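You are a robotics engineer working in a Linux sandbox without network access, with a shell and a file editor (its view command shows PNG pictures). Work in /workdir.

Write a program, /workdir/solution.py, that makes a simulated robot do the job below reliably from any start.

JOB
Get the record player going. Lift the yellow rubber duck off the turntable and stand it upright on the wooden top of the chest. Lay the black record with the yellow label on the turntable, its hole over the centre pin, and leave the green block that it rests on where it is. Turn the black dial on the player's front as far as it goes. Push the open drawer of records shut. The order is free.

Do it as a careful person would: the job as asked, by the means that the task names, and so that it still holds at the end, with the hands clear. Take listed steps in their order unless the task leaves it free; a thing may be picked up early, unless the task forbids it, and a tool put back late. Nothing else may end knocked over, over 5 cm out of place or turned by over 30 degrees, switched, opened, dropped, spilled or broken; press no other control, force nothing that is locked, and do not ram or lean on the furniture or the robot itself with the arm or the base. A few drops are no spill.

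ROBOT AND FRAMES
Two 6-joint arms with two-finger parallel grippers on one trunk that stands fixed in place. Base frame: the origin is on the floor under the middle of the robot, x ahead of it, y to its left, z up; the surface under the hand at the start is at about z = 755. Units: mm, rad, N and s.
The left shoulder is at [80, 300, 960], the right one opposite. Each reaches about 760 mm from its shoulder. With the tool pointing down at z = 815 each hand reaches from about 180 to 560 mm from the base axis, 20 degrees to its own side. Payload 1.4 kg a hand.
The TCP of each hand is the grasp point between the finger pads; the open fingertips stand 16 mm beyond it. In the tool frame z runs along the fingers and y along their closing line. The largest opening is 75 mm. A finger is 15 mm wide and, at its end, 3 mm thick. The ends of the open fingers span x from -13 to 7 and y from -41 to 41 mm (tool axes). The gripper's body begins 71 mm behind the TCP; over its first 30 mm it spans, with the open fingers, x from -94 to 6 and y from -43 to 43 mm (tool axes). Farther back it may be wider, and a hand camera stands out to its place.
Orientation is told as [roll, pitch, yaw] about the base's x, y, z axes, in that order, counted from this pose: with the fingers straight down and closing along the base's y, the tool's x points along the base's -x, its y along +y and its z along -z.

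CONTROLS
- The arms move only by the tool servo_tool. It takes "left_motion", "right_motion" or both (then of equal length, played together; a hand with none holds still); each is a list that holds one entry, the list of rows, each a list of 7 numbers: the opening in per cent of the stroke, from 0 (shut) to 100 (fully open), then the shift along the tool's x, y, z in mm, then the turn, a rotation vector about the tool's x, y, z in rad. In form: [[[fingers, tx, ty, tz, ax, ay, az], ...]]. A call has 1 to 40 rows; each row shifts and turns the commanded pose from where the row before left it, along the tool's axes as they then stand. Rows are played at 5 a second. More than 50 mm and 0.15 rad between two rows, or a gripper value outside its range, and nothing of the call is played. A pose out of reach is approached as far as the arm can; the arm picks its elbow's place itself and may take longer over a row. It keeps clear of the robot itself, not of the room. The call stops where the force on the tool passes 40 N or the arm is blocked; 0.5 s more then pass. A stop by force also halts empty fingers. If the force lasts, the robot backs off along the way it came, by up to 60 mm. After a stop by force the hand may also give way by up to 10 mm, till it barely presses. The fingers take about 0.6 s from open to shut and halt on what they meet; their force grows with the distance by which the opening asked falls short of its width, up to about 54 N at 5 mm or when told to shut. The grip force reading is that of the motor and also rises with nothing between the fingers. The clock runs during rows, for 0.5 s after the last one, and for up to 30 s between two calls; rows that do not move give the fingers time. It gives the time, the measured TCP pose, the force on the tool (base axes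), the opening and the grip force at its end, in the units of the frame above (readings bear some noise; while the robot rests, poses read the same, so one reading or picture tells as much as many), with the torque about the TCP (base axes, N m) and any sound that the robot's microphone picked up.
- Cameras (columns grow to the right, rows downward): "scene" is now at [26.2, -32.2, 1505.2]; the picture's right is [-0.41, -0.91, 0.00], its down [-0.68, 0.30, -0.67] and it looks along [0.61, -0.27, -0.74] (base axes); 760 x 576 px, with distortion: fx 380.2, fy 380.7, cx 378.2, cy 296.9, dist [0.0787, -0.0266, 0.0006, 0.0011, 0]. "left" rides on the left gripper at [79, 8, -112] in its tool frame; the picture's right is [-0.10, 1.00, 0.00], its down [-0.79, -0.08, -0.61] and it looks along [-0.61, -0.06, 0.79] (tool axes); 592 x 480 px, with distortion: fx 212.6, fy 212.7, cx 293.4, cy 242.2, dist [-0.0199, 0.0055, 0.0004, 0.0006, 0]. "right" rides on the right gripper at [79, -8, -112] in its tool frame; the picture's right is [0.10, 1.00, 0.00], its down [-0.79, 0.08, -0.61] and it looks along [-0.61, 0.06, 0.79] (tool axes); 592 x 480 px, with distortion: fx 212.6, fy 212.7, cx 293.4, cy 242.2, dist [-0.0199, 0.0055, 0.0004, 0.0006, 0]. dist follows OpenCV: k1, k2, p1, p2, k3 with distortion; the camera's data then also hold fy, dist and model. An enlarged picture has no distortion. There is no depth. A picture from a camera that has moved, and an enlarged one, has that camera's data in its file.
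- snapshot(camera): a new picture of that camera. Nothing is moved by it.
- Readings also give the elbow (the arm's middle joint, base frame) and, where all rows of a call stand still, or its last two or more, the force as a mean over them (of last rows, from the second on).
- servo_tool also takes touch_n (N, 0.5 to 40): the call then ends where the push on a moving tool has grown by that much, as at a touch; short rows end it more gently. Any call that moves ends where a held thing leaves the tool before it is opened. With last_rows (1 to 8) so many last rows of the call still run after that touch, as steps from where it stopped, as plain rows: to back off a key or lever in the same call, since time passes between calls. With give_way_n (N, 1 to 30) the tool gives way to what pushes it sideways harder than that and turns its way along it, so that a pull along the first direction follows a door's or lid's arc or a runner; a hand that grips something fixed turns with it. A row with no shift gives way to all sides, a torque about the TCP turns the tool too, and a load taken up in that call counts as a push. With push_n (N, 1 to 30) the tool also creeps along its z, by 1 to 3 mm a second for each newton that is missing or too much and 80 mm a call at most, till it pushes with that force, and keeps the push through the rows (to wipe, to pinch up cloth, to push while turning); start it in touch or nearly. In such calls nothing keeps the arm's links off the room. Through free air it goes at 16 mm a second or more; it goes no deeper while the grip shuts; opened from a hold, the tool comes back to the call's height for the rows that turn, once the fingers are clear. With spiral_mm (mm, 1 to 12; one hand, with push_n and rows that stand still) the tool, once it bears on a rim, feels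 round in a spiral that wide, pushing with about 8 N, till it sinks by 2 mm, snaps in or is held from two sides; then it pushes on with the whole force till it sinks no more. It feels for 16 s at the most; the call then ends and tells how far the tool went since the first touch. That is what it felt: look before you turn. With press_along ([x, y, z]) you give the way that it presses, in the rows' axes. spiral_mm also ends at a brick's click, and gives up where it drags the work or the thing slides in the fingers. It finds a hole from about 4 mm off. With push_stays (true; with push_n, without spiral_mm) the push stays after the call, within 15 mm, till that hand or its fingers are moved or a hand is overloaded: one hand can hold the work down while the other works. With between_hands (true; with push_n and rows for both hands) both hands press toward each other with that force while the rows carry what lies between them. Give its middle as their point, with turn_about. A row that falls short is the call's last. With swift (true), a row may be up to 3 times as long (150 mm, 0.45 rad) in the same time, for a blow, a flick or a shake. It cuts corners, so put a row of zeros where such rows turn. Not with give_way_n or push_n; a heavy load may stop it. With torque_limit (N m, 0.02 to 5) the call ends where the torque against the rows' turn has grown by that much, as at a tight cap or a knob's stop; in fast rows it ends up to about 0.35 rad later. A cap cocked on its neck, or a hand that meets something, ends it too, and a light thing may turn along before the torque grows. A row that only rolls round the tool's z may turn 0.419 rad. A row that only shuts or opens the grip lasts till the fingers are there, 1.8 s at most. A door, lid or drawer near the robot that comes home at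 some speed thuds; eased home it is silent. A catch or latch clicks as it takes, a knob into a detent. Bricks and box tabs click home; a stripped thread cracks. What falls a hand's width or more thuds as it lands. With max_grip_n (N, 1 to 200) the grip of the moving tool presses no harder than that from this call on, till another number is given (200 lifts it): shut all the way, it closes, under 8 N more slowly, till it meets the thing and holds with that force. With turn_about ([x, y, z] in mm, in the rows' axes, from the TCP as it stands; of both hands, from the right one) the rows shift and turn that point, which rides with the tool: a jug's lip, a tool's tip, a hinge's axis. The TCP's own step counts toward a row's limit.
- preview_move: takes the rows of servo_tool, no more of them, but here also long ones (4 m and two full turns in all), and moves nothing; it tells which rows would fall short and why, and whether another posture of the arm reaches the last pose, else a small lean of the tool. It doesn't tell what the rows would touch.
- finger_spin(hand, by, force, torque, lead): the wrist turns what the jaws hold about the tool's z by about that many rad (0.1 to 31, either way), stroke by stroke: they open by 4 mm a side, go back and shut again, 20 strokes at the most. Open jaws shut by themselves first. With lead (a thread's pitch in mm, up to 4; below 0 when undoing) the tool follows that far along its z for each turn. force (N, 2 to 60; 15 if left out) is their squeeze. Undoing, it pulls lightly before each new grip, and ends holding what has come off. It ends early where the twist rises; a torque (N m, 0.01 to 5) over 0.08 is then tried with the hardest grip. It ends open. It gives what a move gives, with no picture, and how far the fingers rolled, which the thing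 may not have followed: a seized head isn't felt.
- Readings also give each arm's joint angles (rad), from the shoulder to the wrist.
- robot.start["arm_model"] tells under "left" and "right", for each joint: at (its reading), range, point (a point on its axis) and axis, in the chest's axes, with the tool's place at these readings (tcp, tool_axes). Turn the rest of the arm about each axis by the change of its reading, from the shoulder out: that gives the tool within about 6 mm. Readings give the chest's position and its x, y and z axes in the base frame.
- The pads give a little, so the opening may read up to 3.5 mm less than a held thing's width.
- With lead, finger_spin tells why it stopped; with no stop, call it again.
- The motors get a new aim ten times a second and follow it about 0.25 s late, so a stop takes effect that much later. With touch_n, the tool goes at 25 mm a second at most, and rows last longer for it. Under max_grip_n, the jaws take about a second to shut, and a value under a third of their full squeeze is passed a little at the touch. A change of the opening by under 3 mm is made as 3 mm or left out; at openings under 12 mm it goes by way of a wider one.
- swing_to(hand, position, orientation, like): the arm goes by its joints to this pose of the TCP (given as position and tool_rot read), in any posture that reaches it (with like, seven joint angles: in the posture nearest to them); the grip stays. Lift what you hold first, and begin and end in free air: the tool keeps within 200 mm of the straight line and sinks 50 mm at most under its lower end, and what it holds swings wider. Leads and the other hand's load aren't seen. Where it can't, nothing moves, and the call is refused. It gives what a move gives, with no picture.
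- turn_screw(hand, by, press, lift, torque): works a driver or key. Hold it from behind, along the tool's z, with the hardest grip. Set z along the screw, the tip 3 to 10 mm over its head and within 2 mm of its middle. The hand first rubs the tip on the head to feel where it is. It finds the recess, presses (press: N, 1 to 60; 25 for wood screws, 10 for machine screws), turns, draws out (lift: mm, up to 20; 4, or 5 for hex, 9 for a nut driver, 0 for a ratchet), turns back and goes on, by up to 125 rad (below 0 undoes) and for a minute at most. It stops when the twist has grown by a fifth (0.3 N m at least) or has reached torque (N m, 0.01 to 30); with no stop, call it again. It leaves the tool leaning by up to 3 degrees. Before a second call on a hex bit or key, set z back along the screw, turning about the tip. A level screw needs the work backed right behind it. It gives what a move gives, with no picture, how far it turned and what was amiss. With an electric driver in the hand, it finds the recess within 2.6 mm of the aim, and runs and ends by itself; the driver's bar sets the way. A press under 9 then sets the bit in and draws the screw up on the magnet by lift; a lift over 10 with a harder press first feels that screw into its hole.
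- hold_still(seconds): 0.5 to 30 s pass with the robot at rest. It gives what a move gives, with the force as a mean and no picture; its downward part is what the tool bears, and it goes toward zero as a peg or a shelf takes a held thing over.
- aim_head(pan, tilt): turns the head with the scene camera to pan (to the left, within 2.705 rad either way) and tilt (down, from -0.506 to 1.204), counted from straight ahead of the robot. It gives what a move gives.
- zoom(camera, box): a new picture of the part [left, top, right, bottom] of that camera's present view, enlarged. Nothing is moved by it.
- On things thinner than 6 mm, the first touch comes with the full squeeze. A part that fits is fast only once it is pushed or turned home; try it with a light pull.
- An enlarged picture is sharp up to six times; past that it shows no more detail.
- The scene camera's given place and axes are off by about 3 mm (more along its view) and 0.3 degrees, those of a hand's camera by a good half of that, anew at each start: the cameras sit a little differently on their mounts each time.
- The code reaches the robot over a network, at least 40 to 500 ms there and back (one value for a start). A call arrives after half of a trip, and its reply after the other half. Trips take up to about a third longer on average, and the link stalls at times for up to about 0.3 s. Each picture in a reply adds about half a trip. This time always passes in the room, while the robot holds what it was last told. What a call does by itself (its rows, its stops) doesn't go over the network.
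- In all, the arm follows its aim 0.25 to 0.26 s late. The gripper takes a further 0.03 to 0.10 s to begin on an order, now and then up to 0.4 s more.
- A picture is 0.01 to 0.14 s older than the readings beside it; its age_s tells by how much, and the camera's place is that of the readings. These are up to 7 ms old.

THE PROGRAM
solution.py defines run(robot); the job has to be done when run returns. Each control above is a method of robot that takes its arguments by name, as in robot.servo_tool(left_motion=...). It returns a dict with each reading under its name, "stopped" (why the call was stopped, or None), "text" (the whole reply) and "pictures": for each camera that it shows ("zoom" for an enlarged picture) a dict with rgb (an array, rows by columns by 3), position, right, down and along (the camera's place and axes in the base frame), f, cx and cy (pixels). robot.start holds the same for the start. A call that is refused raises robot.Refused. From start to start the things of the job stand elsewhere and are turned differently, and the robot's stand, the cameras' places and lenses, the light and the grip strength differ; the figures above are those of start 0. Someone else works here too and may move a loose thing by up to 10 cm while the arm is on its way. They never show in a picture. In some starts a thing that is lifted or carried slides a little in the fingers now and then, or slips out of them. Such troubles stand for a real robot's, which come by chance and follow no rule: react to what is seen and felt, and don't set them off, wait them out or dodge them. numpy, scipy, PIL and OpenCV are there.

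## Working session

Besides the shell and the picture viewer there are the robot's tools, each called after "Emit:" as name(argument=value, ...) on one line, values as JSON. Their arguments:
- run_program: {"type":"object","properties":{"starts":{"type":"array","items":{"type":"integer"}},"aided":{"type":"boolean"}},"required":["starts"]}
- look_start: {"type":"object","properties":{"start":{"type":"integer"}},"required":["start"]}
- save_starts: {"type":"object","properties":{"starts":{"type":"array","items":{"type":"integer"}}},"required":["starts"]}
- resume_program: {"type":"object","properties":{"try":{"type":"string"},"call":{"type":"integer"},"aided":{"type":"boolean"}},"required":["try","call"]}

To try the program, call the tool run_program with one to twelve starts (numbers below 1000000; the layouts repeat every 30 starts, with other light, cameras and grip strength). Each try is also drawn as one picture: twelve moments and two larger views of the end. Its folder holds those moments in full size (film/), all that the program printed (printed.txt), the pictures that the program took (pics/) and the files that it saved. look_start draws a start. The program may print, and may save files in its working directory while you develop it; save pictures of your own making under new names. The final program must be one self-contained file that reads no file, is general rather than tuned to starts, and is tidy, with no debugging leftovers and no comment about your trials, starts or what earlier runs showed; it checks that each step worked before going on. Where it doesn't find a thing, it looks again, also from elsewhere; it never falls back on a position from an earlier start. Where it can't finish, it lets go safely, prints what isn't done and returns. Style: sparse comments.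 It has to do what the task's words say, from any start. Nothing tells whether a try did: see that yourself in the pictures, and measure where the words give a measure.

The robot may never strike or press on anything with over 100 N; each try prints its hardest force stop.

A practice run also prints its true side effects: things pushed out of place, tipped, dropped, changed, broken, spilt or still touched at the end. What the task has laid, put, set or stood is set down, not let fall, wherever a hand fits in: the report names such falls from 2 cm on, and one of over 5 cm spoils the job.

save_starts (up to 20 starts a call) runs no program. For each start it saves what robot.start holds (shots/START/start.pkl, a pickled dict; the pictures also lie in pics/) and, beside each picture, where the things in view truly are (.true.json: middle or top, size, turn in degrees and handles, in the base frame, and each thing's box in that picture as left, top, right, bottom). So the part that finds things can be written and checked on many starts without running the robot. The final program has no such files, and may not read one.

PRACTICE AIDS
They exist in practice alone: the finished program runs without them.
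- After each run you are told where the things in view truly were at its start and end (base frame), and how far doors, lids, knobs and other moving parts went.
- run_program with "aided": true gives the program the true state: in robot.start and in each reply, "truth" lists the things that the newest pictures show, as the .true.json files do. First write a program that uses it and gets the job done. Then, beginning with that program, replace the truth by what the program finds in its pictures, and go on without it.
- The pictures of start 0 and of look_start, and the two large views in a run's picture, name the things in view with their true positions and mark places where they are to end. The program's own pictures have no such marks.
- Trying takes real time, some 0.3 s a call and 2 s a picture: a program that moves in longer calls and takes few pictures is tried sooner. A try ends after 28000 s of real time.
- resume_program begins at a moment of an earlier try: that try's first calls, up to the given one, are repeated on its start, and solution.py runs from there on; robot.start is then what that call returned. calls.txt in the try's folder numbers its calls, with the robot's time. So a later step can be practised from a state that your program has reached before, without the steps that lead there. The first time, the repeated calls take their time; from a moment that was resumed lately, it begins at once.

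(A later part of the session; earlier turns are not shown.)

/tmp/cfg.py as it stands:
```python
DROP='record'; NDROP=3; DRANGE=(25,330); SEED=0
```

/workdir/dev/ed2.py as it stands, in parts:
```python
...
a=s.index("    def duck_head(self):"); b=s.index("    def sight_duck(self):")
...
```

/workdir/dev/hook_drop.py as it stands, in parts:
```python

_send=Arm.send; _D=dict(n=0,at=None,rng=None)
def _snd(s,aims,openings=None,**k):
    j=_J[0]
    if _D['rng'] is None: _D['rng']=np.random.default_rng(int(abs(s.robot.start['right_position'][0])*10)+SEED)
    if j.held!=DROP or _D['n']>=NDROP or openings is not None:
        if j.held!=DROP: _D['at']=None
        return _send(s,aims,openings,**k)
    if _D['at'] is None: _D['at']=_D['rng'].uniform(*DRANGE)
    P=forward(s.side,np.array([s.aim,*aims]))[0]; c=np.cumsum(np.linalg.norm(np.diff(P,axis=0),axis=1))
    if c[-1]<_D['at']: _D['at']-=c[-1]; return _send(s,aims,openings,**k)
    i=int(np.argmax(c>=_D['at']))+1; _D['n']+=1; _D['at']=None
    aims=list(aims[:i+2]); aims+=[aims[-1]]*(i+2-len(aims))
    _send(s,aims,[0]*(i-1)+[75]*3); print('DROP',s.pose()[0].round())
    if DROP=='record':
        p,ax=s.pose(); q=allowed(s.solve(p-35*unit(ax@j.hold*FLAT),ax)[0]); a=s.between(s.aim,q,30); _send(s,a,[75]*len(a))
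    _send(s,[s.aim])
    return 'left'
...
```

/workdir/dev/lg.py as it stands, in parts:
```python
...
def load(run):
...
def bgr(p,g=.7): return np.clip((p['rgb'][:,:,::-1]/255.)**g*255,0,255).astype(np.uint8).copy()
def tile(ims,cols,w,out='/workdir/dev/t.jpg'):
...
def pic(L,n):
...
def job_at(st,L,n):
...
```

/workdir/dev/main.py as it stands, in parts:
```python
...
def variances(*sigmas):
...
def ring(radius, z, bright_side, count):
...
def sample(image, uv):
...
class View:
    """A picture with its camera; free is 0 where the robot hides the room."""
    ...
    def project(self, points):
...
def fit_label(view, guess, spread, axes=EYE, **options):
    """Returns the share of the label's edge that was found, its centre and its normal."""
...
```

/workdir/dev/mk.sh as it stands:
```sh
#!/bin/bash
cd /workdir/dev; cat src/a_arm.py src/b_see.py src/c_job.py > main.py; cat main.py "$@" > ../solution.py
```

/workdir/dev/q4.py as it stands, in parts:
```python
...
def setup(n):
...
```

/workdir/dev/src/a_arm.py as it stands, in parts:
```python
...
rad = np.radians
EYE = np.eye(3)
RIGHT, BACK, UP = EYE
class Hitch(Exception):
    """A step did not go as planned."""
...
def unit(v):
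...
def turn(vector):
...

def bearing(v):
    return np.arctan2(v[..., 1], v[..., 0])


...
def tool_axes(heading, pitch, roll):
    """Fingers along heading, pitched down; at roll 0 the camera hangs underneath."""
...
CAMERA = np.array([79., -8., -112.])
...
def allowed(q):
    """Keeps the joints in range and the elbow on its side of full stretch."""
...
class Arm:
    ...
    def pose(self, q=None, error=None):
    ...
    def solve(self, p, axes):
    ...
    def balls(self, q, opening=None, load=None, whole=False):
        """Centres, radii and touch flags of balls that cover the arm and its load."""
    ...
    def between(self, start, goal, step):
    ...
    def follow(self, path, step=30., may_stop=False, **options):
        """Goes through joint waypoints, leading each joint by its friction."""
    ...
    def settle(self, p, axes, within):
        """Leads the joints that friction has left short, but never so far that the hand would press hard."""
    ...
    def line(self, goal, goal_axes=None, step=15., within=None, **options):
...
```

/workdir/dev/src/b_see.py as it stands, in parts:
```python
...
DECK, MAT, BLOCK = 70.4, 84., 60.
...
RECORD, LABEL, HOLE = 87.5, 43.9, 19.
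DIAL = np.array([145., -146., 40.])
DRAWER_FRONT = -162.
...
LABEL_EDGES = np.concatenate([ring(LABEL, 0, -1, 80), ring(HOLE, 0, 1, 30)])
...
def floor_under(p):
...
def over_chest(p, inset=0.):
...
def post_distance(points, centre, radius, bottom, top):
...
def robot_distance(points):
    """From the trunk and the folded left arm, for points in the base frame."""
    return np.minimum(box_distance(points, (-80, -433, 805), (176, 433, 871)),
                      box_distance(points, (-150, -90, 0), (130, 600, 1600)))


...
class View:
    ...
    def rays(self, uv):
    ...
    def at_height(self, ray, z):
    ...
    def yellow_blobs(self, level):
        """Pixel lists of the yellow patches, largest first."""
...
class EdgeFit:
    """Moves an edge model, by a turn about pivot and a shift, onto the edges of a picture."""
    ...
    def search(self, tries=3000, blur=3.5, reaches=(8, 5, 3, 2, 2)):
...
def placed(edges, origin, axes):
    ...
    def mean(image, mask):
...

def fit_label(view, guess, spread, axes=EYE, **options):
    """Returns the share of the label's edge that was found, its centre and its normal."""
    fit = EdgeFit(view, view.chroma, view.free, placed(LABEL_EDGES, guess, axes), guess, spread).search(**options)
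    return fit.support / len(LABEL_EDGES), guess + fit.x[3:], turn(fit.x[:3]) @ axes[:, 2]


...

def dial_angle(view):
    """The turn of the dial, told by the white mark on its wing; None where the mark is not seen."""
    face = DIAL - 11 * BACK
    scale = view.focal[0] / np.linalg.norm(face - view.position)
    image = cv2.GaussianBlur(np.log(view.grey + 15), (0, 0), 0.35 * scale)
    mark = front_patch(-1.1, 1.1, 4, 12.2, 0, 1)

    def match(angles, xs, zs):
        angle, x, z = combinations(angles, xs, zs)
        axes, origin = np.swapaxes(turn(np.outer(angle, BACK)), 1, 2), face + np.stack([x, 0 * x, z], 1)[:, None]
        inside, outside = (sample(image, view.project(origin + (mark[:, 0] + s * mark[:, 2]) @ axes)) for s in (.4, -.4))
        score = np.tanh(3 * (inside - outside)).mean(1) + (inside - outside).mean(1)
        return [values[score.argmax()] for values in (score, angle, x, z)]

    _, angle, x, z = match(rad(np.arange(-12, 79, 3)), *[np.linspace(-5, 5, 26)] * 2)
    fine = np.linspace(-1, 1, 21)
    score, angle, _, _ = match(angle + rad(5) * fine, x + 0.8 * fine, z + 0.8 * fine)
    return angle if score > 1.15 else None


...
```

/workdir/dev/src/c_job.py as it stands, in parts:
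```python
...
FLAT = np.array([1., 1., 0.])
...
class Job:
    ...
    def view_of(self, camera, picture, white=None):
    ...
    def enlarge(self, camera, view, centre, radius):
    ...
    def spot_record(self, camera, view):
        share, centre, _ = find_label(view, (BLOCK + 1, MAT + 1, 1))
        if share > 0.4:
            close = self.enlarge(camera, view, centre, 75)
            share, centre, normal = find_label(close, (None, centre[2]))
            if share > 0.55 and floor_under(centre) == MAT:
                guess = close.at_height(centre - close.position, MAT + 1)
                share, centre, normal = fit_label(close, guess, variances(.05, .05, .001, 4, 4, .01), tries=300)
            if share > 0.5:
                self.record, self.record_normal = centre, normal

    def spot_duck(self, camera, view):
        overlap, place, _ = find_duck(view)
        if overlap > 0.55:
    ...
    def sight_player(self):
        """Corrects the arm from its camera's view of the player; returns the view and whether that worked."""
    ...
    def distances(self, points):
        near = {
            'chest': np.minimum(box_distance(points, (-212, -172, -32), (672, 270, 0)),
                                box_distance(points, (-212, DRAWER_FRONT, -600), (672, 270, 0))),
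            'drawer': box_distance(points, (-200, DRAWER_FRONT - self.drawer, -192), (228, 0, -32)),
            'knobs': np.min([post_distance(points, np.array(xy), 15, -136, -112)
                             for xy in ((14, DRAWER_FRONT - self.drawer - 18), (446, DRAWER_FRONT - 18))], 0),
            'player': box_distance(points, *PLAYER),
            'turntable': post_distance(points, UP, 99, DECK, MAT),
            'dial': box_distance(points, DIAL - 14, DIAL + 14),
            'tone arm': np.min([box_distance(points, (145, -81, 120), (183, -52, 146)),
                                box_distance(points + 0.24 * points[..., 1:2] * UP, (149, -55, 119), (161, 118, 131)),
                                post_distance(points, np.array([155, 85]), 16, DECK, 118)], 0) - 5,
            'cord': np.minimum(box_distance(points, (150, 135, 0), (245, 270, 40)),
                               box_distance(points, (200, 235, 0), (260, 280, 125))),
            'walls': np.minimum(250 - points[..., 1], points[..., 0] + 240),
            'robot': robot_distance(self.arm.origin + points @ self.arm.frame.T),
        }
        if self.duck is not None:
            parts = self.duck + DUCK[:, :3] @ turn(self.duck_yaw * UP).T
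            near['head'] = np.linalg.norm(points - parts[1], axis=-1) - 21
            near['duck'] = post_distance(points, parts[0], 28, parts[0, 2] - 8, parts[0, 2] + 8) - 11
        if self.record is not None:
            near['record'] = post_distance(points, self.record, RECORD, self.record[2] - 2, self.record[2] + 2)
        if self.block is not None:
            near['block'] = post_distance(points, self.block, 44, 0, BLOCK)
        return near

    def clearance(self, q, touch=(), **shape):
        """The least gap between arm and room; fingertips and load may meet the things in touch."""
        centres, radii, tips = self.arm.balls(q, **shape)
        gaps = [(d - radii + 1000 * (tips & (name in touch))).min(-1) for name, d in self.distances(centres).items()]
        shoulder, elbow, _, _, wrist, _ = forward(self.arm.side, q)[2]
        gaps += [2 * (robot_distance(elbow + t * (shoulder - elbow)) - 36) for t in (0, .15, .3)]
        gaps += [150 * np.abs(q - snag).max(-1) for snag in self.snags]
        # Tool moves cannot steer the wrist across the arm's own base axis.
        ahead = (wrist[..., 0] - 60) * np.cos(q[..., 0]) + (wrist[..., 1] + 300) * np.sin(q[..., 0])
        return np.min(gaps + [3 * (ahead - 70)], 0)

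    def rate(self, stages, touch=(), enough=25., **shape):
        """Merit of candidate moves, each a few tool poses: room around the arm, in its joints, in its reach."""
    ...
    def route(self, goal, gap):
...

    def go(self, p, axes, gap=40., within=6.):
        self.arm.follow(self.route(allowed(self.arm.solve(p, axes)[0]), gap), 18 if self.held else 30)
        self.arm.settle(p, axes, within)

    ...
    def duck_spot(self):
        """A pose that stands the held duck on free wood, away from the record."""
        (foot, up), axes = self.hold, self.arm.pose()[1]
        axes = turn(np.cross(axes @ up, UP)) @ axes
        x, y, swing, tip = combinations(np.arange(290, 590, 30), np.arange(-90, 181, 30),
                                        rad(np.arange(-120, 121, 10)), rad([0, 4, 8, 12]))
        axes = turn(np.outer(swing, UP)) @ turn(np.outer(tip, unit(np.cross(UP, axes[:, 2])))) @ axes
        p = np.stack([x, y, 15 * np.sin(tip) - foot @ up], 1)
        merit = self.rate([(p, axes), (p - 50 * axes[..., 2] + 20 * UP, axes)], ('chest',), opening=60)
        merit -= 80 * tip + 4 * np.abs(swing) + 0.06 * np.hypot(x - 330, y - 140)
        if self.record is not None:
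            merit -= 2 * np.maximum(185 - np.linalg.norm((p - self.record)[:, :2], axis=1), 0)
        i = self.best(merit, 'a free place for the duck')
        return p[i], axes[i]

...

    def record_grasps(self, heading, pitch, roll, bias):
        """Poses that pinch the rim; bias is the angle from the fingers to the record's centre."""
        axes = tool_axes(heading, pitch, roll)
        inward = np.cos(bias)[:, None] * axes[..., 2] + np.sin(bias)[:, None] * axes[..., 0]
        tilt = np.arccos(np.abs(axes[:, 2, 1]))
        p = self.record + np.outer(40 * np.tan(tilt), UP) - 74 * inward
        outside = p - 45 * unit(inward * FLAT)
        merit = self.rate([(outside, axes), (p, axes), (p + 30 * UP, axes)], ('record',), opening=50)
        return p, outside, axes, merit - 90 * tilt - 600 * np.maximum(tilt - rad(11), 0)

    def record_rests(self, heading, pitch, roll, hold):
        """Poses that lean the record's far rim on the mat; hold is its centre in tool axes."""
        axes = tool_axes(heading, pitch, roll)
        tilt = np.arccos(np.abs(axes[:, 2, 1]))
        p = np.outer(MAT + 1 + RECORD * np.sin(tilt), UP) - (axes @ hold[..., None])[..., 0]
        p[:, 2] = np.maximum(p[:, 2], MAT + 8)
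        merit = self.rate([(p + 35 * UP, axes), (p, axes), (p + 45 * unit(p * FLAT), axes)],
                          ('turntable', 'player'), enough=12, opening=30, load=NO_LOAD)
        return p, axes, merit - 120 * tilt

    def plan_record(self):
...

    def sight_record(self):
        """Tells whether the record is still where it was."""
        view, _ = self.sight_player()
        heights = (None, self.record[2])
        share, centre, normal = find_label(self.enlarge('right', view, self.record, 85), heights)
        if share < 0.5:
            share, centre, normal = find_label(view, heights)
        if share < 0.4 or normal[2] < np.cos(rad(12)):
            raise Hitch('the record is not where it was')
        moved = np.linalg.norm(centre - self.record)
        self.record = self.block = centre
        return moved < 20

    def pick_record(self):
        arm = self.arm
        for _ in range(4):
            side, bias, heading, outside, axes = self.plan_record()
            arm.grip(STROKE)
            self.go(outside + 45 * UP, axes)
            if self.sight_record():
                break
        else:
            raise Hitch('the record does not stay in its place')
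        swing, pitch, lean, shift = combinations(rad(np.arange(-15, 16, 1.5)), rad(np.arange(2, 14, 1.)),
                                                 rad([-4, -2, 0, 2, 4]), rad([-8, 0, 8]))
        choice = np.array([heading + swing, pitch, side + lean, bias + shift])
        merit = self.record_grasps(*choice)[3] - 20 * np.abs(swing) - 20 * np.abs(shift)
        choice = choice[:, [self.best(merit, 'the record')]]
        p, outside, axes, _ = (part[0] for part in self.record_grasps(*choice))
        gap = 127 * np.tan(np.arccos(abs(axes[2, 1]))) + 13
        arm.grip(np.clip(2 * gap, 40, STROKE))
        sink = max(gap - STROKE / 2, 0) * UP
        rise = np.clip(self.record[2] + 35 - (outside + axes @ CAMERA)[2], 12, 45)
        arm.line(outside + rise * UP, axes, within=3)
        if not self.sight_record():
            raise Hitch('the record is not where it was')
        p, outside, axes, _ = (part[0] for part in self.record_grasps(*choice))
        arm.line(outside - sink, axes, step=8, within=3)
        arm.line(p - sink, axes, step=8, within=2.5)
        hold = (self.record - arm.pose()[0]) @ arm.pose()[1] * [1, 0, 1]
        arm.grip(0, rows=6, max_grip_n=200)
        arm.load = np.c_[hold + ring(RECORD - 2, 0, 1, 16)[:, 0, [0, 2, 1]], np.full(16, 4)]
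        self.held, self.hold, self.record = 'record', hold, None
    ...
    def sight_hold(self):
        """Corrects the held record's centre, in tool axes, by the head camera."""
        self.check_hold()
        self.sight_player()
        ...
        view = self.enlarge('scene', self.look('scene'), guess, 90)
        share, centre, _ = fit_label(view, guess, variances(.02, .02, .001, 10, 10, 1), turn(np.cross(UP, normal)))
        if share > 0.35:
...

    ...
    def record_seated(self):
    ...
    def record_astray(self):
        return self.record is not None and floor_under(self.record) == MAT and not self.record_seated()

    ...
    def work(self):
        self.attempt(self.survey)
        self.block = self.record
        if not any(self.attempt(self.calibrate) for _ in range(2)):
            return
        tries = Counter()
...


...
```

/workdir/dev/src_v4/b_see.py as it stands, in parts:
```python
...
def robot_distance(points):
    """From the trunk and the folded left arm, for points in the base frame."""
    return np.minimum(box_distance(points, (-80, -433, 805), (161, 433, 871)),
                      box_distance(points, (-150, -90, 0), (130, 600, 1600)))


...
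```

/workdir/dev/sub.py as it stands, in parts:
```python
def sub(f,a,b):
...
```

```bash
cd /workdir/runs; n=$(grep -n "^plan_record" 017_start18/dev.txt | head -1 | cut -d: -f1); sed -n "$((n-2)),$((n+22))p" 017_start18/dev.txt | cut -c1-170; echo; grep -A12 "^plan_record" 017_start18/dev.txt | sed -n '15,27p' | cut -c1-170; grep -h "TRUE record" 017*/dev.txt | grep -o "TRUE record [^T]*" | grep -v "340 -60"; cd ../dev; python - <<'E'
import cv2,glob,numpy as np
from lg import *
ims=[]
for s in (10,11,5,14,26):
    st,L=load('017_start%d'%s); n=[i for i,l in enumerate(L) if l[0]=='snapshot' and l[1]['camera']=='scene'][-3]+1
    im=bgr(pic(L,n)); v=View(pic(L,n)); S=L[n-1][4]; u=v.project(S['origin']+S['frame']@[300,-20,40]).astype(int)
    ims.append(im[u[1]-75:u[1]+75,u[0]-100:u[0]+100])
st,L=load('017_start18'); n=[i for i,l in enumerate(L) if l[0]=='snapshot' and 'sight_record' in l[3]][-1]+1
ims.append(bgr(pic(L,n)))
tile(ims,3,420)
E
```

```text
survey duck [343.3 137.7   1. ] 74 record [339.6 -58.8  60.2] n [0. 0.] drawer 0.0 [2.0s]
best the record -16
plan_record side -90 bias -30 az 167 pitch 11 yz -79.0 [5.8s]
  #51 t151 _snd<grip<pick_record<lay_reco 1 p [ -71.  -363.7  209.6] F [ 3  1 -1] T [0 5 3] w 75.2 0 q [ 25  31 159  60 157   1]  
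  #52 t160 _snd<go<pick_record<lay_record 40 p [354.8  76.  152.9] F [-4 -3  2] T [  3 -10   2] w 75.2 0 q [-187   72  167  124   62  142]  
  #53 t163 _snd<go<pick_record<lay_record 11 p [455.2 -22.  111.9] F [-1  1  1] T [ 5 -1 -7] w 75.2 0 q [-235   85  190  152   70  172]  
  #54 t164 _snd<settle<go<pick_record<lay 1 p [454.6 -20.4 112.6] F [-1 -1  1] T [ 7 -5  7] w 75.2 0 q [-234   85  189  152   70  172]  
  #55 t165 _snd<settle<go<pick_record<lay 1 p [455.7 -20.6 112.9] F [-2 -1  1] T [-4 -1  3] w 75.2 0 q [-234   85  189  152   70  172]  
  #56 t166 _snd<settle<go<pick_record<lay 1 p [456.1 -20.4 112. ] F [-1 -1  1] T [ 6 -4  5] w 75.2 0 q [-234   85  189  152   70  173]  
  #57 t167 _snd<settle<go<pick_record<lay 1 p [457.2 -19.3 112.4] F [-1  0 -1] T [ 3 -3 -1] w 75.2 0 q [-234   85  188  152   69  172]  
anchor [0. 0. 0. 0. 0. 0.] 
Hitch: the right hand did not get to its place.
  #59 snapshot scene scan<survey<attempt 
  #60 zoom scene scan<survey<attempt 
fit_player 290/334 [-0. -0. -0.] [-0.  0. -0.] strain 0 
find_label 0.71 [337.8 -57.3  59.3] n [-0.1  0.1] 
  #61 zoom scene spot_record<spot_things<scan<s 
find_label 0.75 [339.4 -57.8  58.9] n [ 0.  -0.2] 
find_duck 0.88 [340.4 138.6   0.6] 79 
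  #62 zoom scene spot_duck<spot_things<scan<sur 
fit_duck 0.92 [342.6 138.1   0.9] 73 
survey duck [342.6 138.1   0.9] 73 record [339.4 -57.8  58.9] n [ 0.  -0.2] drawer 0.0 [1.8s]
best the record -20
plan_record side -90 bias -30 az 167 pitch 12 yz -77.5 [5.7s]
  #63 t177 _snd<grip<pick_record<lay_reco 1 p [456.8 -19.6 112.4] F [-1  0  0] T [ 1  0 -3] w 75.2 0 q [-234   85  188  152   69  172]  

plan_record side -90 bias -30 az 167 pitch 12 yz -77.5 [5.7s]
  #63 t177 _snd<grip<pick_record<lay_reco 1 p [456.8 -19.6 112.4] F [-1  0  0] T [ 1  0 -3] w 75.2 0 q [-234   85  188  152   69  172]  
  #64 t179 _snd<go<pick_record<lay_record 4 p [451.8 -21.1 117.8] F [ 1 -1 -3] T [10 -8 -1] w 75.2 0 q [-233   82  190  153   70  175]  
  #65 t180 _snd<settle<go<pick_record<lay 1 p [455.4 -19.7 119.2] F [-2 -1  0] T [ 5 -1  0] w 75.2 0 q [-234   82  190  153   70  175]  
  #66 t181 _snd<settle<go<pick_record<lay 1 p [454.4 -19.3 119.4] F [ 1  0 -2] T [ 4 -2  3] w 75.2 0 q [-234   81  190  153   70  176]  
  #67 t181 _snd<settle<go<pick_record<lay 1 p [455.1 -19.4 119.7] F [-2 -1  2] T [-1 -1 -2] w 75.2 0 q [-234   81  190  153   70  176]  
  #68 t182 _snd<settle<go<pick_record<lay 1 p [455.3 -19.8 118.6] F [-2  0  2] T [-2 -1 -5] w 75.2 0 q [-234   82  190  153   70  176]  
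go [451.6 -22.2 126.6] az 167 pitch 12 yz -77.5 
  #69 snapshot right sight_player<sight_record<pick 
fit_player 92/166 [-0.1  0.5 -0.3] [-0.1  1.2  1.7] strain 2 
fit_player 94/166 [-0.2  0.7 -0.5] [-0.4  0.8  0.5] strain 0 
learn [ -6  -2   2  56 -14  98   0   0  -1  -3   3   0  -1   0   2] [-11.6   0.7  -2.1   0.2  -0.6  -1.3] 
  #70 zoom right sight_record<pick_record<lay_r 
TRUE record [343  42  33] y81 t22
TRUE record [271 -58  42] y87 t28
TRUE record [442 -79  34] y93 t22
TRUE record [271  49  40] y-28 t153 
TRUE record [340 -59  61] y90 t0 
TRUE record [301 -91  51] y95 t144
```

View /workdir/dev/t.jpg

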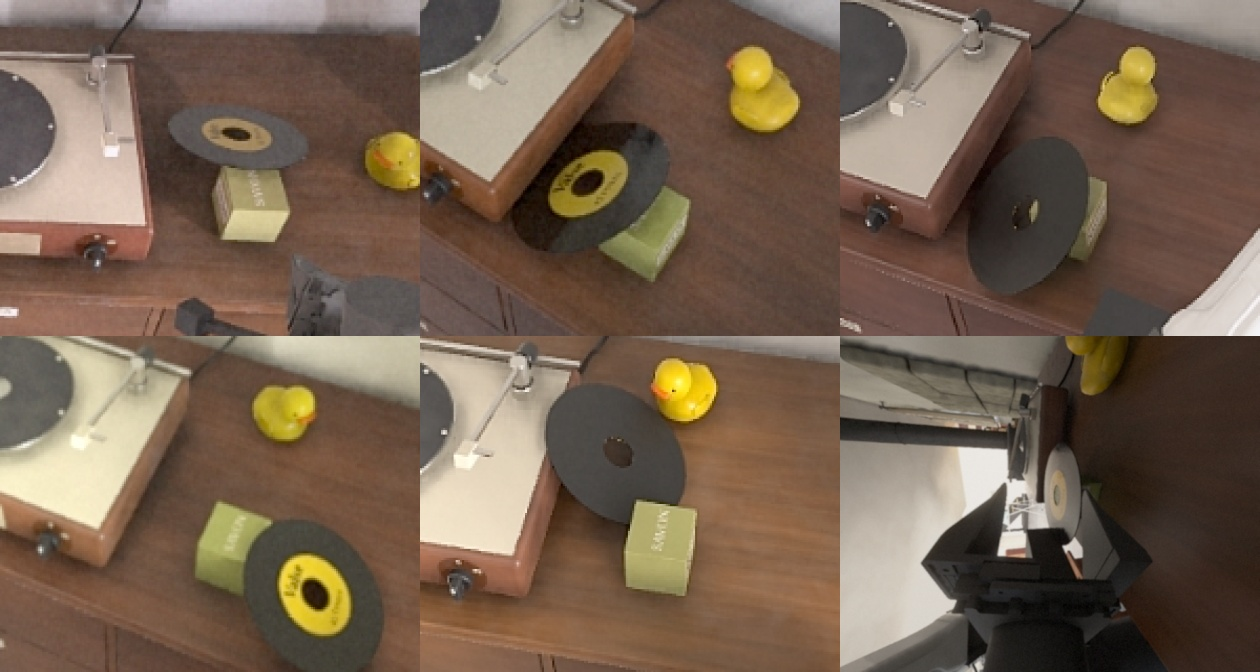

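```bash
cd /workdir/runs; for f in 01[2345]*; do s=${f##*start}; echo "$((s%30)) $(grep -B1 -m1 '^plan_record' $f/dev.txt | tr '\n' ' ' | cut -c17-90) $(grep -A22 -m1 '^plan_record' $f/dev.txt | grep '^find_label' | cut -c11-15 | tr '\n' ' ')"; done | sort -n | awk '$1==2||$1==5||$1==10||$1==11||$1==15||$1==18||$1==21||$1==27||$1==29||$1==24'
cd /workdir/dev; cat > /tmp/e.py <<'E'
import sys,re; sys.path.insert(0,'/workdir/dev')
from sub import sub
f='src/c_job.py'; A='src/a_arm.py'; B='src/b_see.py'
sub(B,"(176, 433, 871)","(161, 433, 871)")
sub(f,"shoulder, elbow, _, _, wrist, _ = ","shoulder, elbow, _, knuckle, wrist, _ = ")
sub(f,"gaps + [3 * (ahead - 70)]","gaps + [robot_distance(knuckle) - 55, 3 * (ahead - 70)]")
E
python /tmp/e.py; ./mk.sh hook.py; cat > q10.py <<'E'
from q4 import *
for n in [int(a) for a in sys.argv[1:]] or ss:
    j=setup(n); j.duck=np.array([335,140,0.]); a=j.arm
    side,bias,h,o,A=j.plan_record(); out=''
    for p in (o,o+45*unit((j.record-o)*FLAT)):
        q=a.solve(p,A)[0]; C,R,T=a.balls(q,opening=50)
        out+=' '+str(np.round(q*100).astype(int))+' '.join('%s %.0f(%d)'%(k[:4],(dd-R)[~T].min(),np.argmin(dd-R+1000*T)-len(R)) for k,dd in j.distances(C).items() if (dd-R)[~T].min()<25)
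    print(n,'side %.0f bias %.0f az %.0f pitch %.0f'%(d(side),d(bias),d(h),d(np.arcsin(-A[2,2]))),out)
E
python q10.py 2 5 11 15 18 21 27 29
```

```text
2 2 plan_record side -90 bias -30 az 167 pitch 11 yz -79.0 [3.6s]   0.96  0.93 
2 3 plan_record side -90 bias -30 az 167 pitch 11 yz -79.0 [5.7s]   0.91  0.91 
5 25 plan_record side 90 bias 0 az 74 pitch 4 yz 86.5 [6.5s]   0.93  0.88 
5 26 plan_record side 90 bias 0 az 74 pitch 4 yz 86.5 [4.0s]   0.96  0.93 
10 34 plan_record side 90 bias 15 az 131 pitch 4 yz 86.5 [4.7s]   0.93  0.24  0.40 
10 34 plan_record side 90 bias 15 az 131 pitch 4 yz 86.5 [8.5s]   0.97  0.92 
11 16 plan_record side -90 bias 30 az 104 pitch 10 yz -80.5 [3.9s]   0.98  0.92 
15 7 plan_record side -90 bias -30 az 161 pitch 10 yz -79.7 [3.5s]   0.98  0.95 
18 -6 plan_record side -90 bias -30 az 167 pitch 11 yz -79.0 [3.0s]   0.96 
24 24 plan_record side -90 bias 15 az 95 pitch 10 yz -80.5 [7.2s]   0.97  0.96 
24 25 plan_record side -90 bias 15 az 95 pitch 10 yz -80.5 [6.4s]   0.99  0.98 
27 22 plan_record side 90 bias 0 az 53 pitch 6 yz 82.4 [5.8s]   0.97  0.94 
29 16 plan_record side 90 bias 15 az 158 pitch 11 yz 79.0 [5.5s]   0.98  0.96 
[-0]2 side 90 bias -15 az 50 pitch 11  [   0   87  212  139  251 -184]play 19(-21) [ -13   80  228  122  264 -193]play 10(-67) robo 10(-20) reco 25(-22)
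[26]5 side 90 bias 0 az 74 pitch 4  [  21  106  215  135  273 -171] [   1  101  223  118  292 -185]
[11]11 side 90 bias -30 az 218 pitch 11  [ -54   90  191  132   36 -102]ches 19(-6) [-40  85 193 106  25 -71]reco 18(-23)
[4]15 side -90 bias -15 az 167 pitch 11  [-227   91  203  143   60  186]ches 14(-6) robo 22(-68) [-215   84  220  125   48  195]ches 16(-6) robo 16(-68) reco 25(-50)
[-10]18 side -90 bias -30 az 164 pitch 11  [-233   96  195  147   62  185]ches 12(-6) robo 25(-68) [-225   88  215  130   54  190]ches 13(-6) robo 9(-68) reco 18(-51)
[15]21 side 90 bias 0 az 53 pitch 10  [   1   88  212  140  257 -176] [ -16   82  224  123  273 -189]play 24(-67) robo 19(-48)
[20]27 side 90 bias 15 az 161 pitch 11  [-204   92  180  133   32  -94]ches 23(-6) [-191   79  201   93   23  -60]
[14]29 side 90 bias 30 az 155 pitch 11  [-219   99  169  128   28  -83] [-208   83  196   84   22  -50]reco 22(-21)
```

```bash
cd /workdir/dev; sed -n 1,22p lg.py; grep -l "find_label 0.24" ../runs/01*/dev.txt
```

```text
import pickle,sys,glob
exec(open('/workdir/dev/main.py').read())
np.set_printoptions(precision=1,suppress=True,linewidth=200); d=np.degrees
def load(run):
    if '_' not in run: run=sorted(glob.glob('/workdir/runs/*_start'+run))[-1].split('/')[-1]
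    return pickle.load(open(f'/workdir/runs/{run}/log.pkl','rb'))
def bgr(p,g=.7): return np.clip((p['rgb'][:,:,::-1]/255.)**g*255,0,255).astype(np.uint8).copy()
def tile(ims,cols,w,out='/workdir/dev/t.jpg'):
    h=int(w*.8); ims=[cv2.resize(i,(w,h),interpolation=cv2.INTER_AREA) for i in ims]
    while len(ims)%cols: ims.append(ims[0]*0)
    cv2.imwrite(out,np.vstack([np.hstack(ims[i:i+cols]) for i in range(0,len(ims),cols)]))
def pic(L,n):
    p=list(L[n-1][2]['pictures'].values())[0]
    return p if p['rgb'].ndim==3 else dict(p,rgb=cv2.imdecode(p['rgb'],1))
def job_at(st,L,n):
    class R: start=st
    j=Job(R); S=L[n-1][4]
    for a in (j.arm,j.spare):
        a.origin,a.frame=S['origin'],S['frame']; a.reply=([st]+[l[2] for l in L[:n] if 'right_width' in l[2]])[-1]
    j.arm.error,j.arm.doubt,j.arm.load=S['error'],S['doubt'],S['load']; j.arm.opening=j.arm.width
    for k in ('duck','duck_yaw','record','block','drawer'): setattr(j,k,S[k])
    if S['eye']: j.eye_fit=EdgeFit(None,None,None,None,S['eye'][1],np.eye(6)); j.eye_fit.x=S['eye'][0]
../runs/012_start40/dev.txt
../runs/017_start14/dev.txt
../runs/017_start26/dev.txt
```

```bash
cd /workdir/dev; cat > l1.py <<'E'
from lg import *
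ims=[]
for run in ('012_start40','017_start18'):
    st,L=load(run)
    for n in [i+1 for i,l in enumerate(L) if l[0]=='zoom' and 'sight_record' in l[3]][:2]:
        j=job_at(st,L,n); w=View(pic(L,n-1)).white; v=j.view_of('right',pic(L,n),w)
        r=fit_label(v,j.record,variances(.02,.02,.001,6,6,4),tries=500,blur=2.)
        uv=v.project(r[1]+ring(35,0,1,12)[:,0]); uo=v.project(r[1]+ring(60,0,1,12)[:,0])
        print(run,n,'%.2f'%r[0],r[1],d(r[2]),'cam',v.position,np.median(sample(v.rgb,uv),0),np.median(sample(v.rgb,uo),0),v.white*100)
        ims.append(bgr(pic(L,n)))
tile(ims,4,320)
E
python l1.py
```

```text
012_start40 77 0.93 [337.6 -56.6  63.8] [-0.5 -0.1 57.3] cam [ 450.3 -262.9  119. ] [153.7 146.5 118.8] [ 98.3  99.8 102.8] [105.7 104.6  89.7]
012_start40 81 0.82 [337.2 -56.4  63.7] [-0.5 -0.1 57.3] cam [ 454.5 -256.1   79.4] [154.9 149.1 127.2] [121.9 121.9 123.7] [105.9 104.8  89.3]
017_start18 70 0.94 [342.  -59.1  64.4] [-0.7 -0.2 57.3] cam [576.2  30.6 156.8] [133.  116.3  95.3] [83.1 77.6 80.7] [109.9 101.1  89. ]
017_start18 83 0.93 [341.7 -59.2  64.1] [-0.8 -0.2 57.3] cam [580.1  19.9 152.7] [144.  125.5 105.8] [92.8 88.4 91.4] [109.6 101.1  89.3]
```

View /workdir/dev/t.jpg

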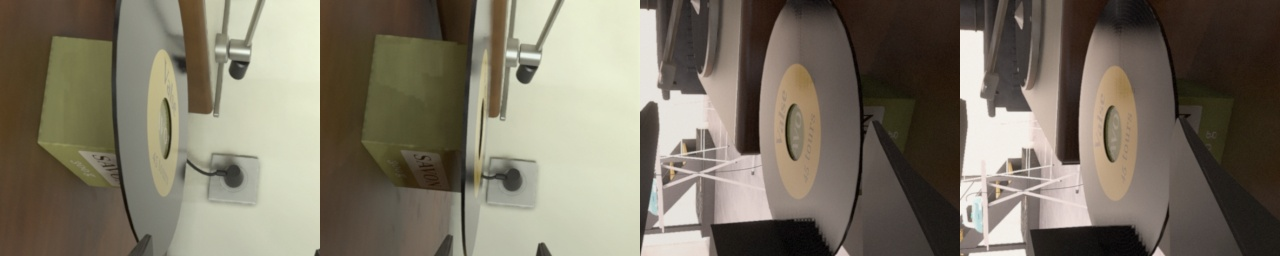

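```bash
cd /workdir/dev; cat > /tmp/e.py <<'E'
import sys,re; sys.path.insert(0,'/workdir/dev')
from sub import sub
f='src/c_job.py'; A='src/a_arm.py'; B='src/b_see.py'
sub(A,'''def bearing(v):''','''def tilted(normal):
    """The shortest turn that takes UP to normal."""
    return turn(np.cross(UP, normal) / np.sinc(np.arccos(np.clip(normal[2], -1, 1)) / np.pi))


def bearing(v):''')
s=open(B).read()
a=s.index("def fit_label("); b=s.index("def dial_angle(")
s=s[:a]+'''def fit_label(view, guess, spread, normal=UP, **options):
    """Returns the share of the label's edge that was found, its centre and its normal."""
    edges = placed(LABEL_EDGES, guess, tilted(normal))
    fit = EdgeFit(view, view.chroma, view.free, edges, guess, spread).search(**options)
    return fit.support / len(edges), guess + fit.x[3:], turn(fit.x[:3]) @ normal


def label_guesses(view, rays, heights):
    """Level at the given heights, where None is the height that the patch's width tells, or leaning."""
    ray = unit(rays.mean(0))
    across = unit(np.cross(ray, UP))
    low, high = np.percentile(np.arctan2(rays @ across, rays @ ray), [0.5, 99.5])
    level = view.position + unit(ray + across * (low + high) / 2) * 0.97 * LABEL / np.sin((high - low) / 2 + 1e-4)
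    if -120 < level[2] < 200:
        yield from ((level if z is None else view.at_height(ray, z), UP) for z in heights)
    (_, minor, major), ways = np.linalg.eigh(np.cov(rays.T) + 1e-12 * EYE)
    centre = view.position + ray * np.hypot(LABEL, HOLE) / 2 / np.sqrt(major)
    normal = unit(np.sign(ways[2, 1]) * ways[:, 1] * np.sqrt(major - minor) - ray * np.sqrt(minor))
    if -60 < centre[2] < 220 and 0.6 < normal[2] < LEVEL:
        yield centre, normal


def find_label(view, heights):
    found = [(0., None, UP)]
    for blob in view.yellow_blobs(0.2):
        for guess, normal in label_guesses(view, view.rays(blob), heights):
            spread = variances(.04, .04, .001, 6, 6, 6) * (1 if normal[2] > LEVEL else 6)
            if over_chest(guess, -30):
                found.append(fit_label(view, guess, spread, normal, tries=500, blur=2.))
    return max(found, key=lambda f: f[0] * (1 if f[2][2] > LEVEL else 0.9 * (f[0] > 0.65)))


'''+s[b:]
open(B,'w').write(s)
sub(B,"DIAL = np","LEVEL = np.cos(rad(7))\nDIAL = np")
sub(f,'''        self.arm.follow(self.route(allowed(self.arm.solve(p, axes)[0]), gap), 18 if self.held else 30)
        self.arm.settle(p, axes, within)''','''        goal = allowed(self.arm.solve(p, axes)[0])
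        self.arm.follow(self.route(goal, gap), 18 if self.held else 30)
        self.arm.settle(*self.arm.pose(goal), 6)''')
sub(f,"def go(self, p, axes, gap=40., within=6.):","def go(self, p, axes, gap=40.):")
sub(f,'''            near['record'] = post_distance(points, self.record, RECORD, self.record[2] - 2, self.record[2] + 2)''','''            near['record'] = post_distance((points - self.record) @ self.record_axes(), UP, RECORD, -2, 2)''')
s=open(f).read()
a=s.index("    def record_grasps("); b=s.index("    def record_rests(")
s=s[:a]+'''    def record_axes(self):
        return EYE if self.record_normal[2] > LEVEL else tilted(self.record_normal)

    def record_grasps(self, heading, pitch, roll, bias):
        """Poses that pinch the rim; bias is the angle from the fingers to the record's centre."""
        axes, lean = tool_axes(heading, pitch, roll), self.record_axes()
        inward = np.cos(bias)[:, None] * axes[..., 2] + np.sin(bias)[:, None] * axes[..., 0]
        tilt = np.arccos(np.abs(axes[:, 2, 1]))
        p = self.record + (np.outer(40 * np.tan(tilt), UP) - 74 * inward) @ lean.T
        outside, axes = p - 45 * unit(inward * FLAT) @ lean.T, lean @ axes
        merit = self.rate([(outside, axes), (p, axes), (p + 30 * UP, axes)], ('record',), opening=50)
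        return p, outside, axes, merit - 90 * tilt - 600 * np.maximum(tilt - rad(11), 0)

'''+s[b:]
a=s.index("    def sight_record("); b=s.index("    def pick_record(")
s=s[:a]+'''    def sight_record(self):
        """Tells whether the record is still where it was."""
        view, _ = self.sight_player()
        close, before = self.enlarge('right', view, self.record, 85), self.record
        spread = variances(.02, .02, .001, 6, 6, 4) * (1 if self.record_normal[2] > LEVEL else 9)
        found = fit_label(close, before, spread, self.record_axes()[:, 2], tries=1000, blur=2.)
        for picture in (close, view):
            if found[0] < 0.75:
                found = max(found, find_label(picture, (None, before[2])), key=lambda f: f[0])
        if found[0] < 0.4:
            raise Hitch('the record is not where it was')
        _, self.record, self.record_normal = found
        return np.linalg.norm(self.record - before) < 20

'''+s[b:]
open(f,'w').write(s)
sub(f,'''        gap = 127 * np.tan(np.arccos(abs(axes[2, 1]))) + 13
''','''        normal = self.record_axes()[:, 2]
        gap = 127 * np.tan(np.arccos(abs(normal @ axes[:, 1]))) + 13
''')
sub(f,'''0) * UP
        rise = np.clip(self.record[2] + 35 - (outside + axes @ CAMERA)[2], 12, 45)
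        arm.line(outside + rise * UP, axes, within=3)''','''0) * normal
        rise = np.clip(35 + (self.record - outside - axes @ CAMERA) @ normal, 12, 45)
        arm.line(outside + rise * normal, axes)''')
sub(f,"self.go(outside + 45 * UP, axes)","self.go(outside + 45 * self.record_axes()[:, 2], axes)")
sub(f,"10, 10, 1), turn(np.cross(UP, normal)))","10, 10, 1), normal)")
sub(f,"axes = turn(np.cross(axes @ up, UP)) @ axes","axes = tilted(axes @ up).T @ axes")
sub(f,"if share > 0.55 and floor_under(centre) == MAT:","if share > 0.55 and floor_under(centre) == MAT and normal[2] > LEVEL:")
sub(f,'''                self.record, self.record_normal = centre, normal
''','''                self.record, self.record_normal = centre, normal
                if self.block is None:
                    self.block = centre
''')
sub(f,"        self.block = self.record\n","")
sub(f,"        return self.record is not None and floor_under(self.record) == MAT and not self.record_seated()","""        on_mat = self.record is not None and floor_under(self.record) == MAT and self.record[2] < MAT + 22
        return on_mat and not self.record_seated()""")
E
python /tmp/e.py; ./mk.sh hook.py; cat > l2.py <<'E'
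from lg import *
import time
for s in (10,11,5,14,26):
    st,L=load('017_start%d'%s)
    for n in [i+1 for i,l in enumerate(L) if l[0]=='snapshot' and l[1]['camera']=='scene'][-3:-1]:
        j=job_at(st,L,n); v=j.view_of('scene',pic(L,n)); t=time.time(); r=find_label(v,(61,85,1)); print(s,'%.2f'%r[0],r[1],d(np.arccos(r[2][2])).round(),'%.1fs'%(time.time()-t))
E
python l2.py; grep -h -B9 "^survey" ../runs/015_start{2,17}/dev.txt | grep -A9 "TRUE record" | grep "TRUE rec\|^survey" | cut -c1-150
```

```text
10 0.88 [364.9  93.6 -22.7] 19.0 1.9s
10 0.87 [362.7  88.8 -17.2] 19.0 0.5s
11 0.95 [270.9 -58.2  44.4] 28.0 0.9s
11 0.95 [271.  -58.4  44.7] 28.0 0.8s
5 0.34 [329.6 163.1  -4.3] 0.0 0.2s
5 0.34 [329.5 163.1  -3.9] 0.0 0.2s
14 0.77 [439.9 -98.7  64.7] 23.0 0.7s
14 0.72 [ 439.7 -101.7   69.7] 23.0 0.6s
26 0.23 [346.3 119.9  66.2] 0.0 0.9s
26 0.32 [326.8 187.1   5. ] 0.0 0.4s
```

```bash
cd /workdir/dev; cat > /tmp/e.py <<'E'
import sys,re; sys.path.insert(0,'/workdir/dev')
from sub import sub
f='src/c_job.py'; A='src/a_arm.py'; B='src/b_see.py'
s=open(B).read()
a=s.index("def label_guesses("); b=s.index("def find_label(")
s=s[:a]+'''def label_guesses(view, rays, heights):
    """Level at the given heights, where None is the height that the patch's width tells, or leaning."""
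    ray = unit(rays.mean(0))

    def by_width(across):
        low, high = np.percentile(np.arctan2(rays @ across, rays @ ray), [0.5, 99.5])
        return view.position + unit(ray + across * (low + high) / 2) * 0.97 * LABEL / np.sin((high - low) / 2 + 1e-4)

    centre = by_width(unit(np.cross(ray, UP)))
    if -120 < centre[2] < 200:
        yield from ((centre if z is None else view.at_height(ray, z), UP) for z in heights)
    (_, minor, major), ways = np.linalg.eigh(np.cov(rays.T) + 1e-12 * EYE)
    centre = by_width(ways[:, 2])
    normal = unit(np.sign(ways[2, 1]) * ways[:, 1] * np.sqrt(major - minor) - ray * np.sqrt(minor))
    if -60 < centre[2] < 220 and 0.6 < normal[2] < LEVEL:
        yield centre, normal


'''+s[b:]
open(B,'w').write(s)
E
python /tmp/e.py; cat > /tmp/e2.py <<'E'
s=open('hook_drop.py').read()
s=s.replace("""    _send(s,aims,[0]*(i-1)+[75]*3); print""","""    _send(s,aims,[0]*(i-1)+([75]*3 if DROP=='duck' else [0]*3)); print""").replace("a=s.between(s.aim,q,30); _send(s,a,[75]*len(a))","a=[s.aim]+s.between(s.aim,q,42); _send(s,a,[0]+[75]*(len(a)-1))")
open('hook_drop.py','w').write(s)
E
python /tmp/e2.py;  echo "DROP='record'; NDROP=1; DRANGE=(40,200); SEED=1
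Job.drawer_shut=lambda s:True" > /tmp/cfg.py; ./mk.sh hook.py hook_drop.py /tmp/cfg.py; python l2.py; grep -h "TRUE record\|^survey" ../runs/015_start{2,17}/dev.txt | grep -o "record [^T]*" | grep -v "\[3[34]"
```

```text
10 0.94 [355.7  71.9   1.9] 20.0 0.8s
10 0.94 [354.   67.1   7.4] 20.0 0.6s
11 0.87 [277.1 -66.1  60.7] 29.0 0.7s
11 0.88 [277.  -66.1  60.6] 29.0 0.8s
5 0.34 [329.6 163.1  -4.3] 0.0 0.2s
5 0.34 [329.5 163.1  -3.9] 0.0 0.2s
14 0.49 [439.2 -57.5   0.6] 0.0 0.6s
14 0.49 [440.2 -57.2   0.9] 0.0 0.6s
26 0.23 [346.3 119.9  66.2] 0.0 0.7s
26 0.32 [326.8 187.1   5. ] 0.0 0.4s
record [210   3 233] y20 t12
record [  0  -5 120] y35 t11
record [-20  -1  94] y37 t6
record [-26.7   6.2  85. ] n [-5.1 -1.2] drawer 70.5 [2.1s]
record [ 0  0 85] y37 t0
record [-0.6  0.8 85. ] n [-0.   0.1] drawer 70.5 [2.3s]
record [ -3 -31 149] y27 t10
record [  1  -2 118] y27 t10
record [26  4 92] y25 t6
record [20.9 11.5 85. ] n [5.4 0.1] drawer 70.0 [2.2s]
record [ 21 -10  93] y-14 t6
record [15.4 -1.  85. ] n [ 5.  -3.8] drawer 70.0 [2.1s]
record [ 12 -13  93] y-39 t6
record [ 6.8 -4.8 85. ] n [ 4. -5.] drawer 70.0 [2.8s]
record [ 0  0 85] y-44 t0
record [-0.8  1.  85. ] n [-0.   0.1] drawer 70.0 [2.2s]
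```

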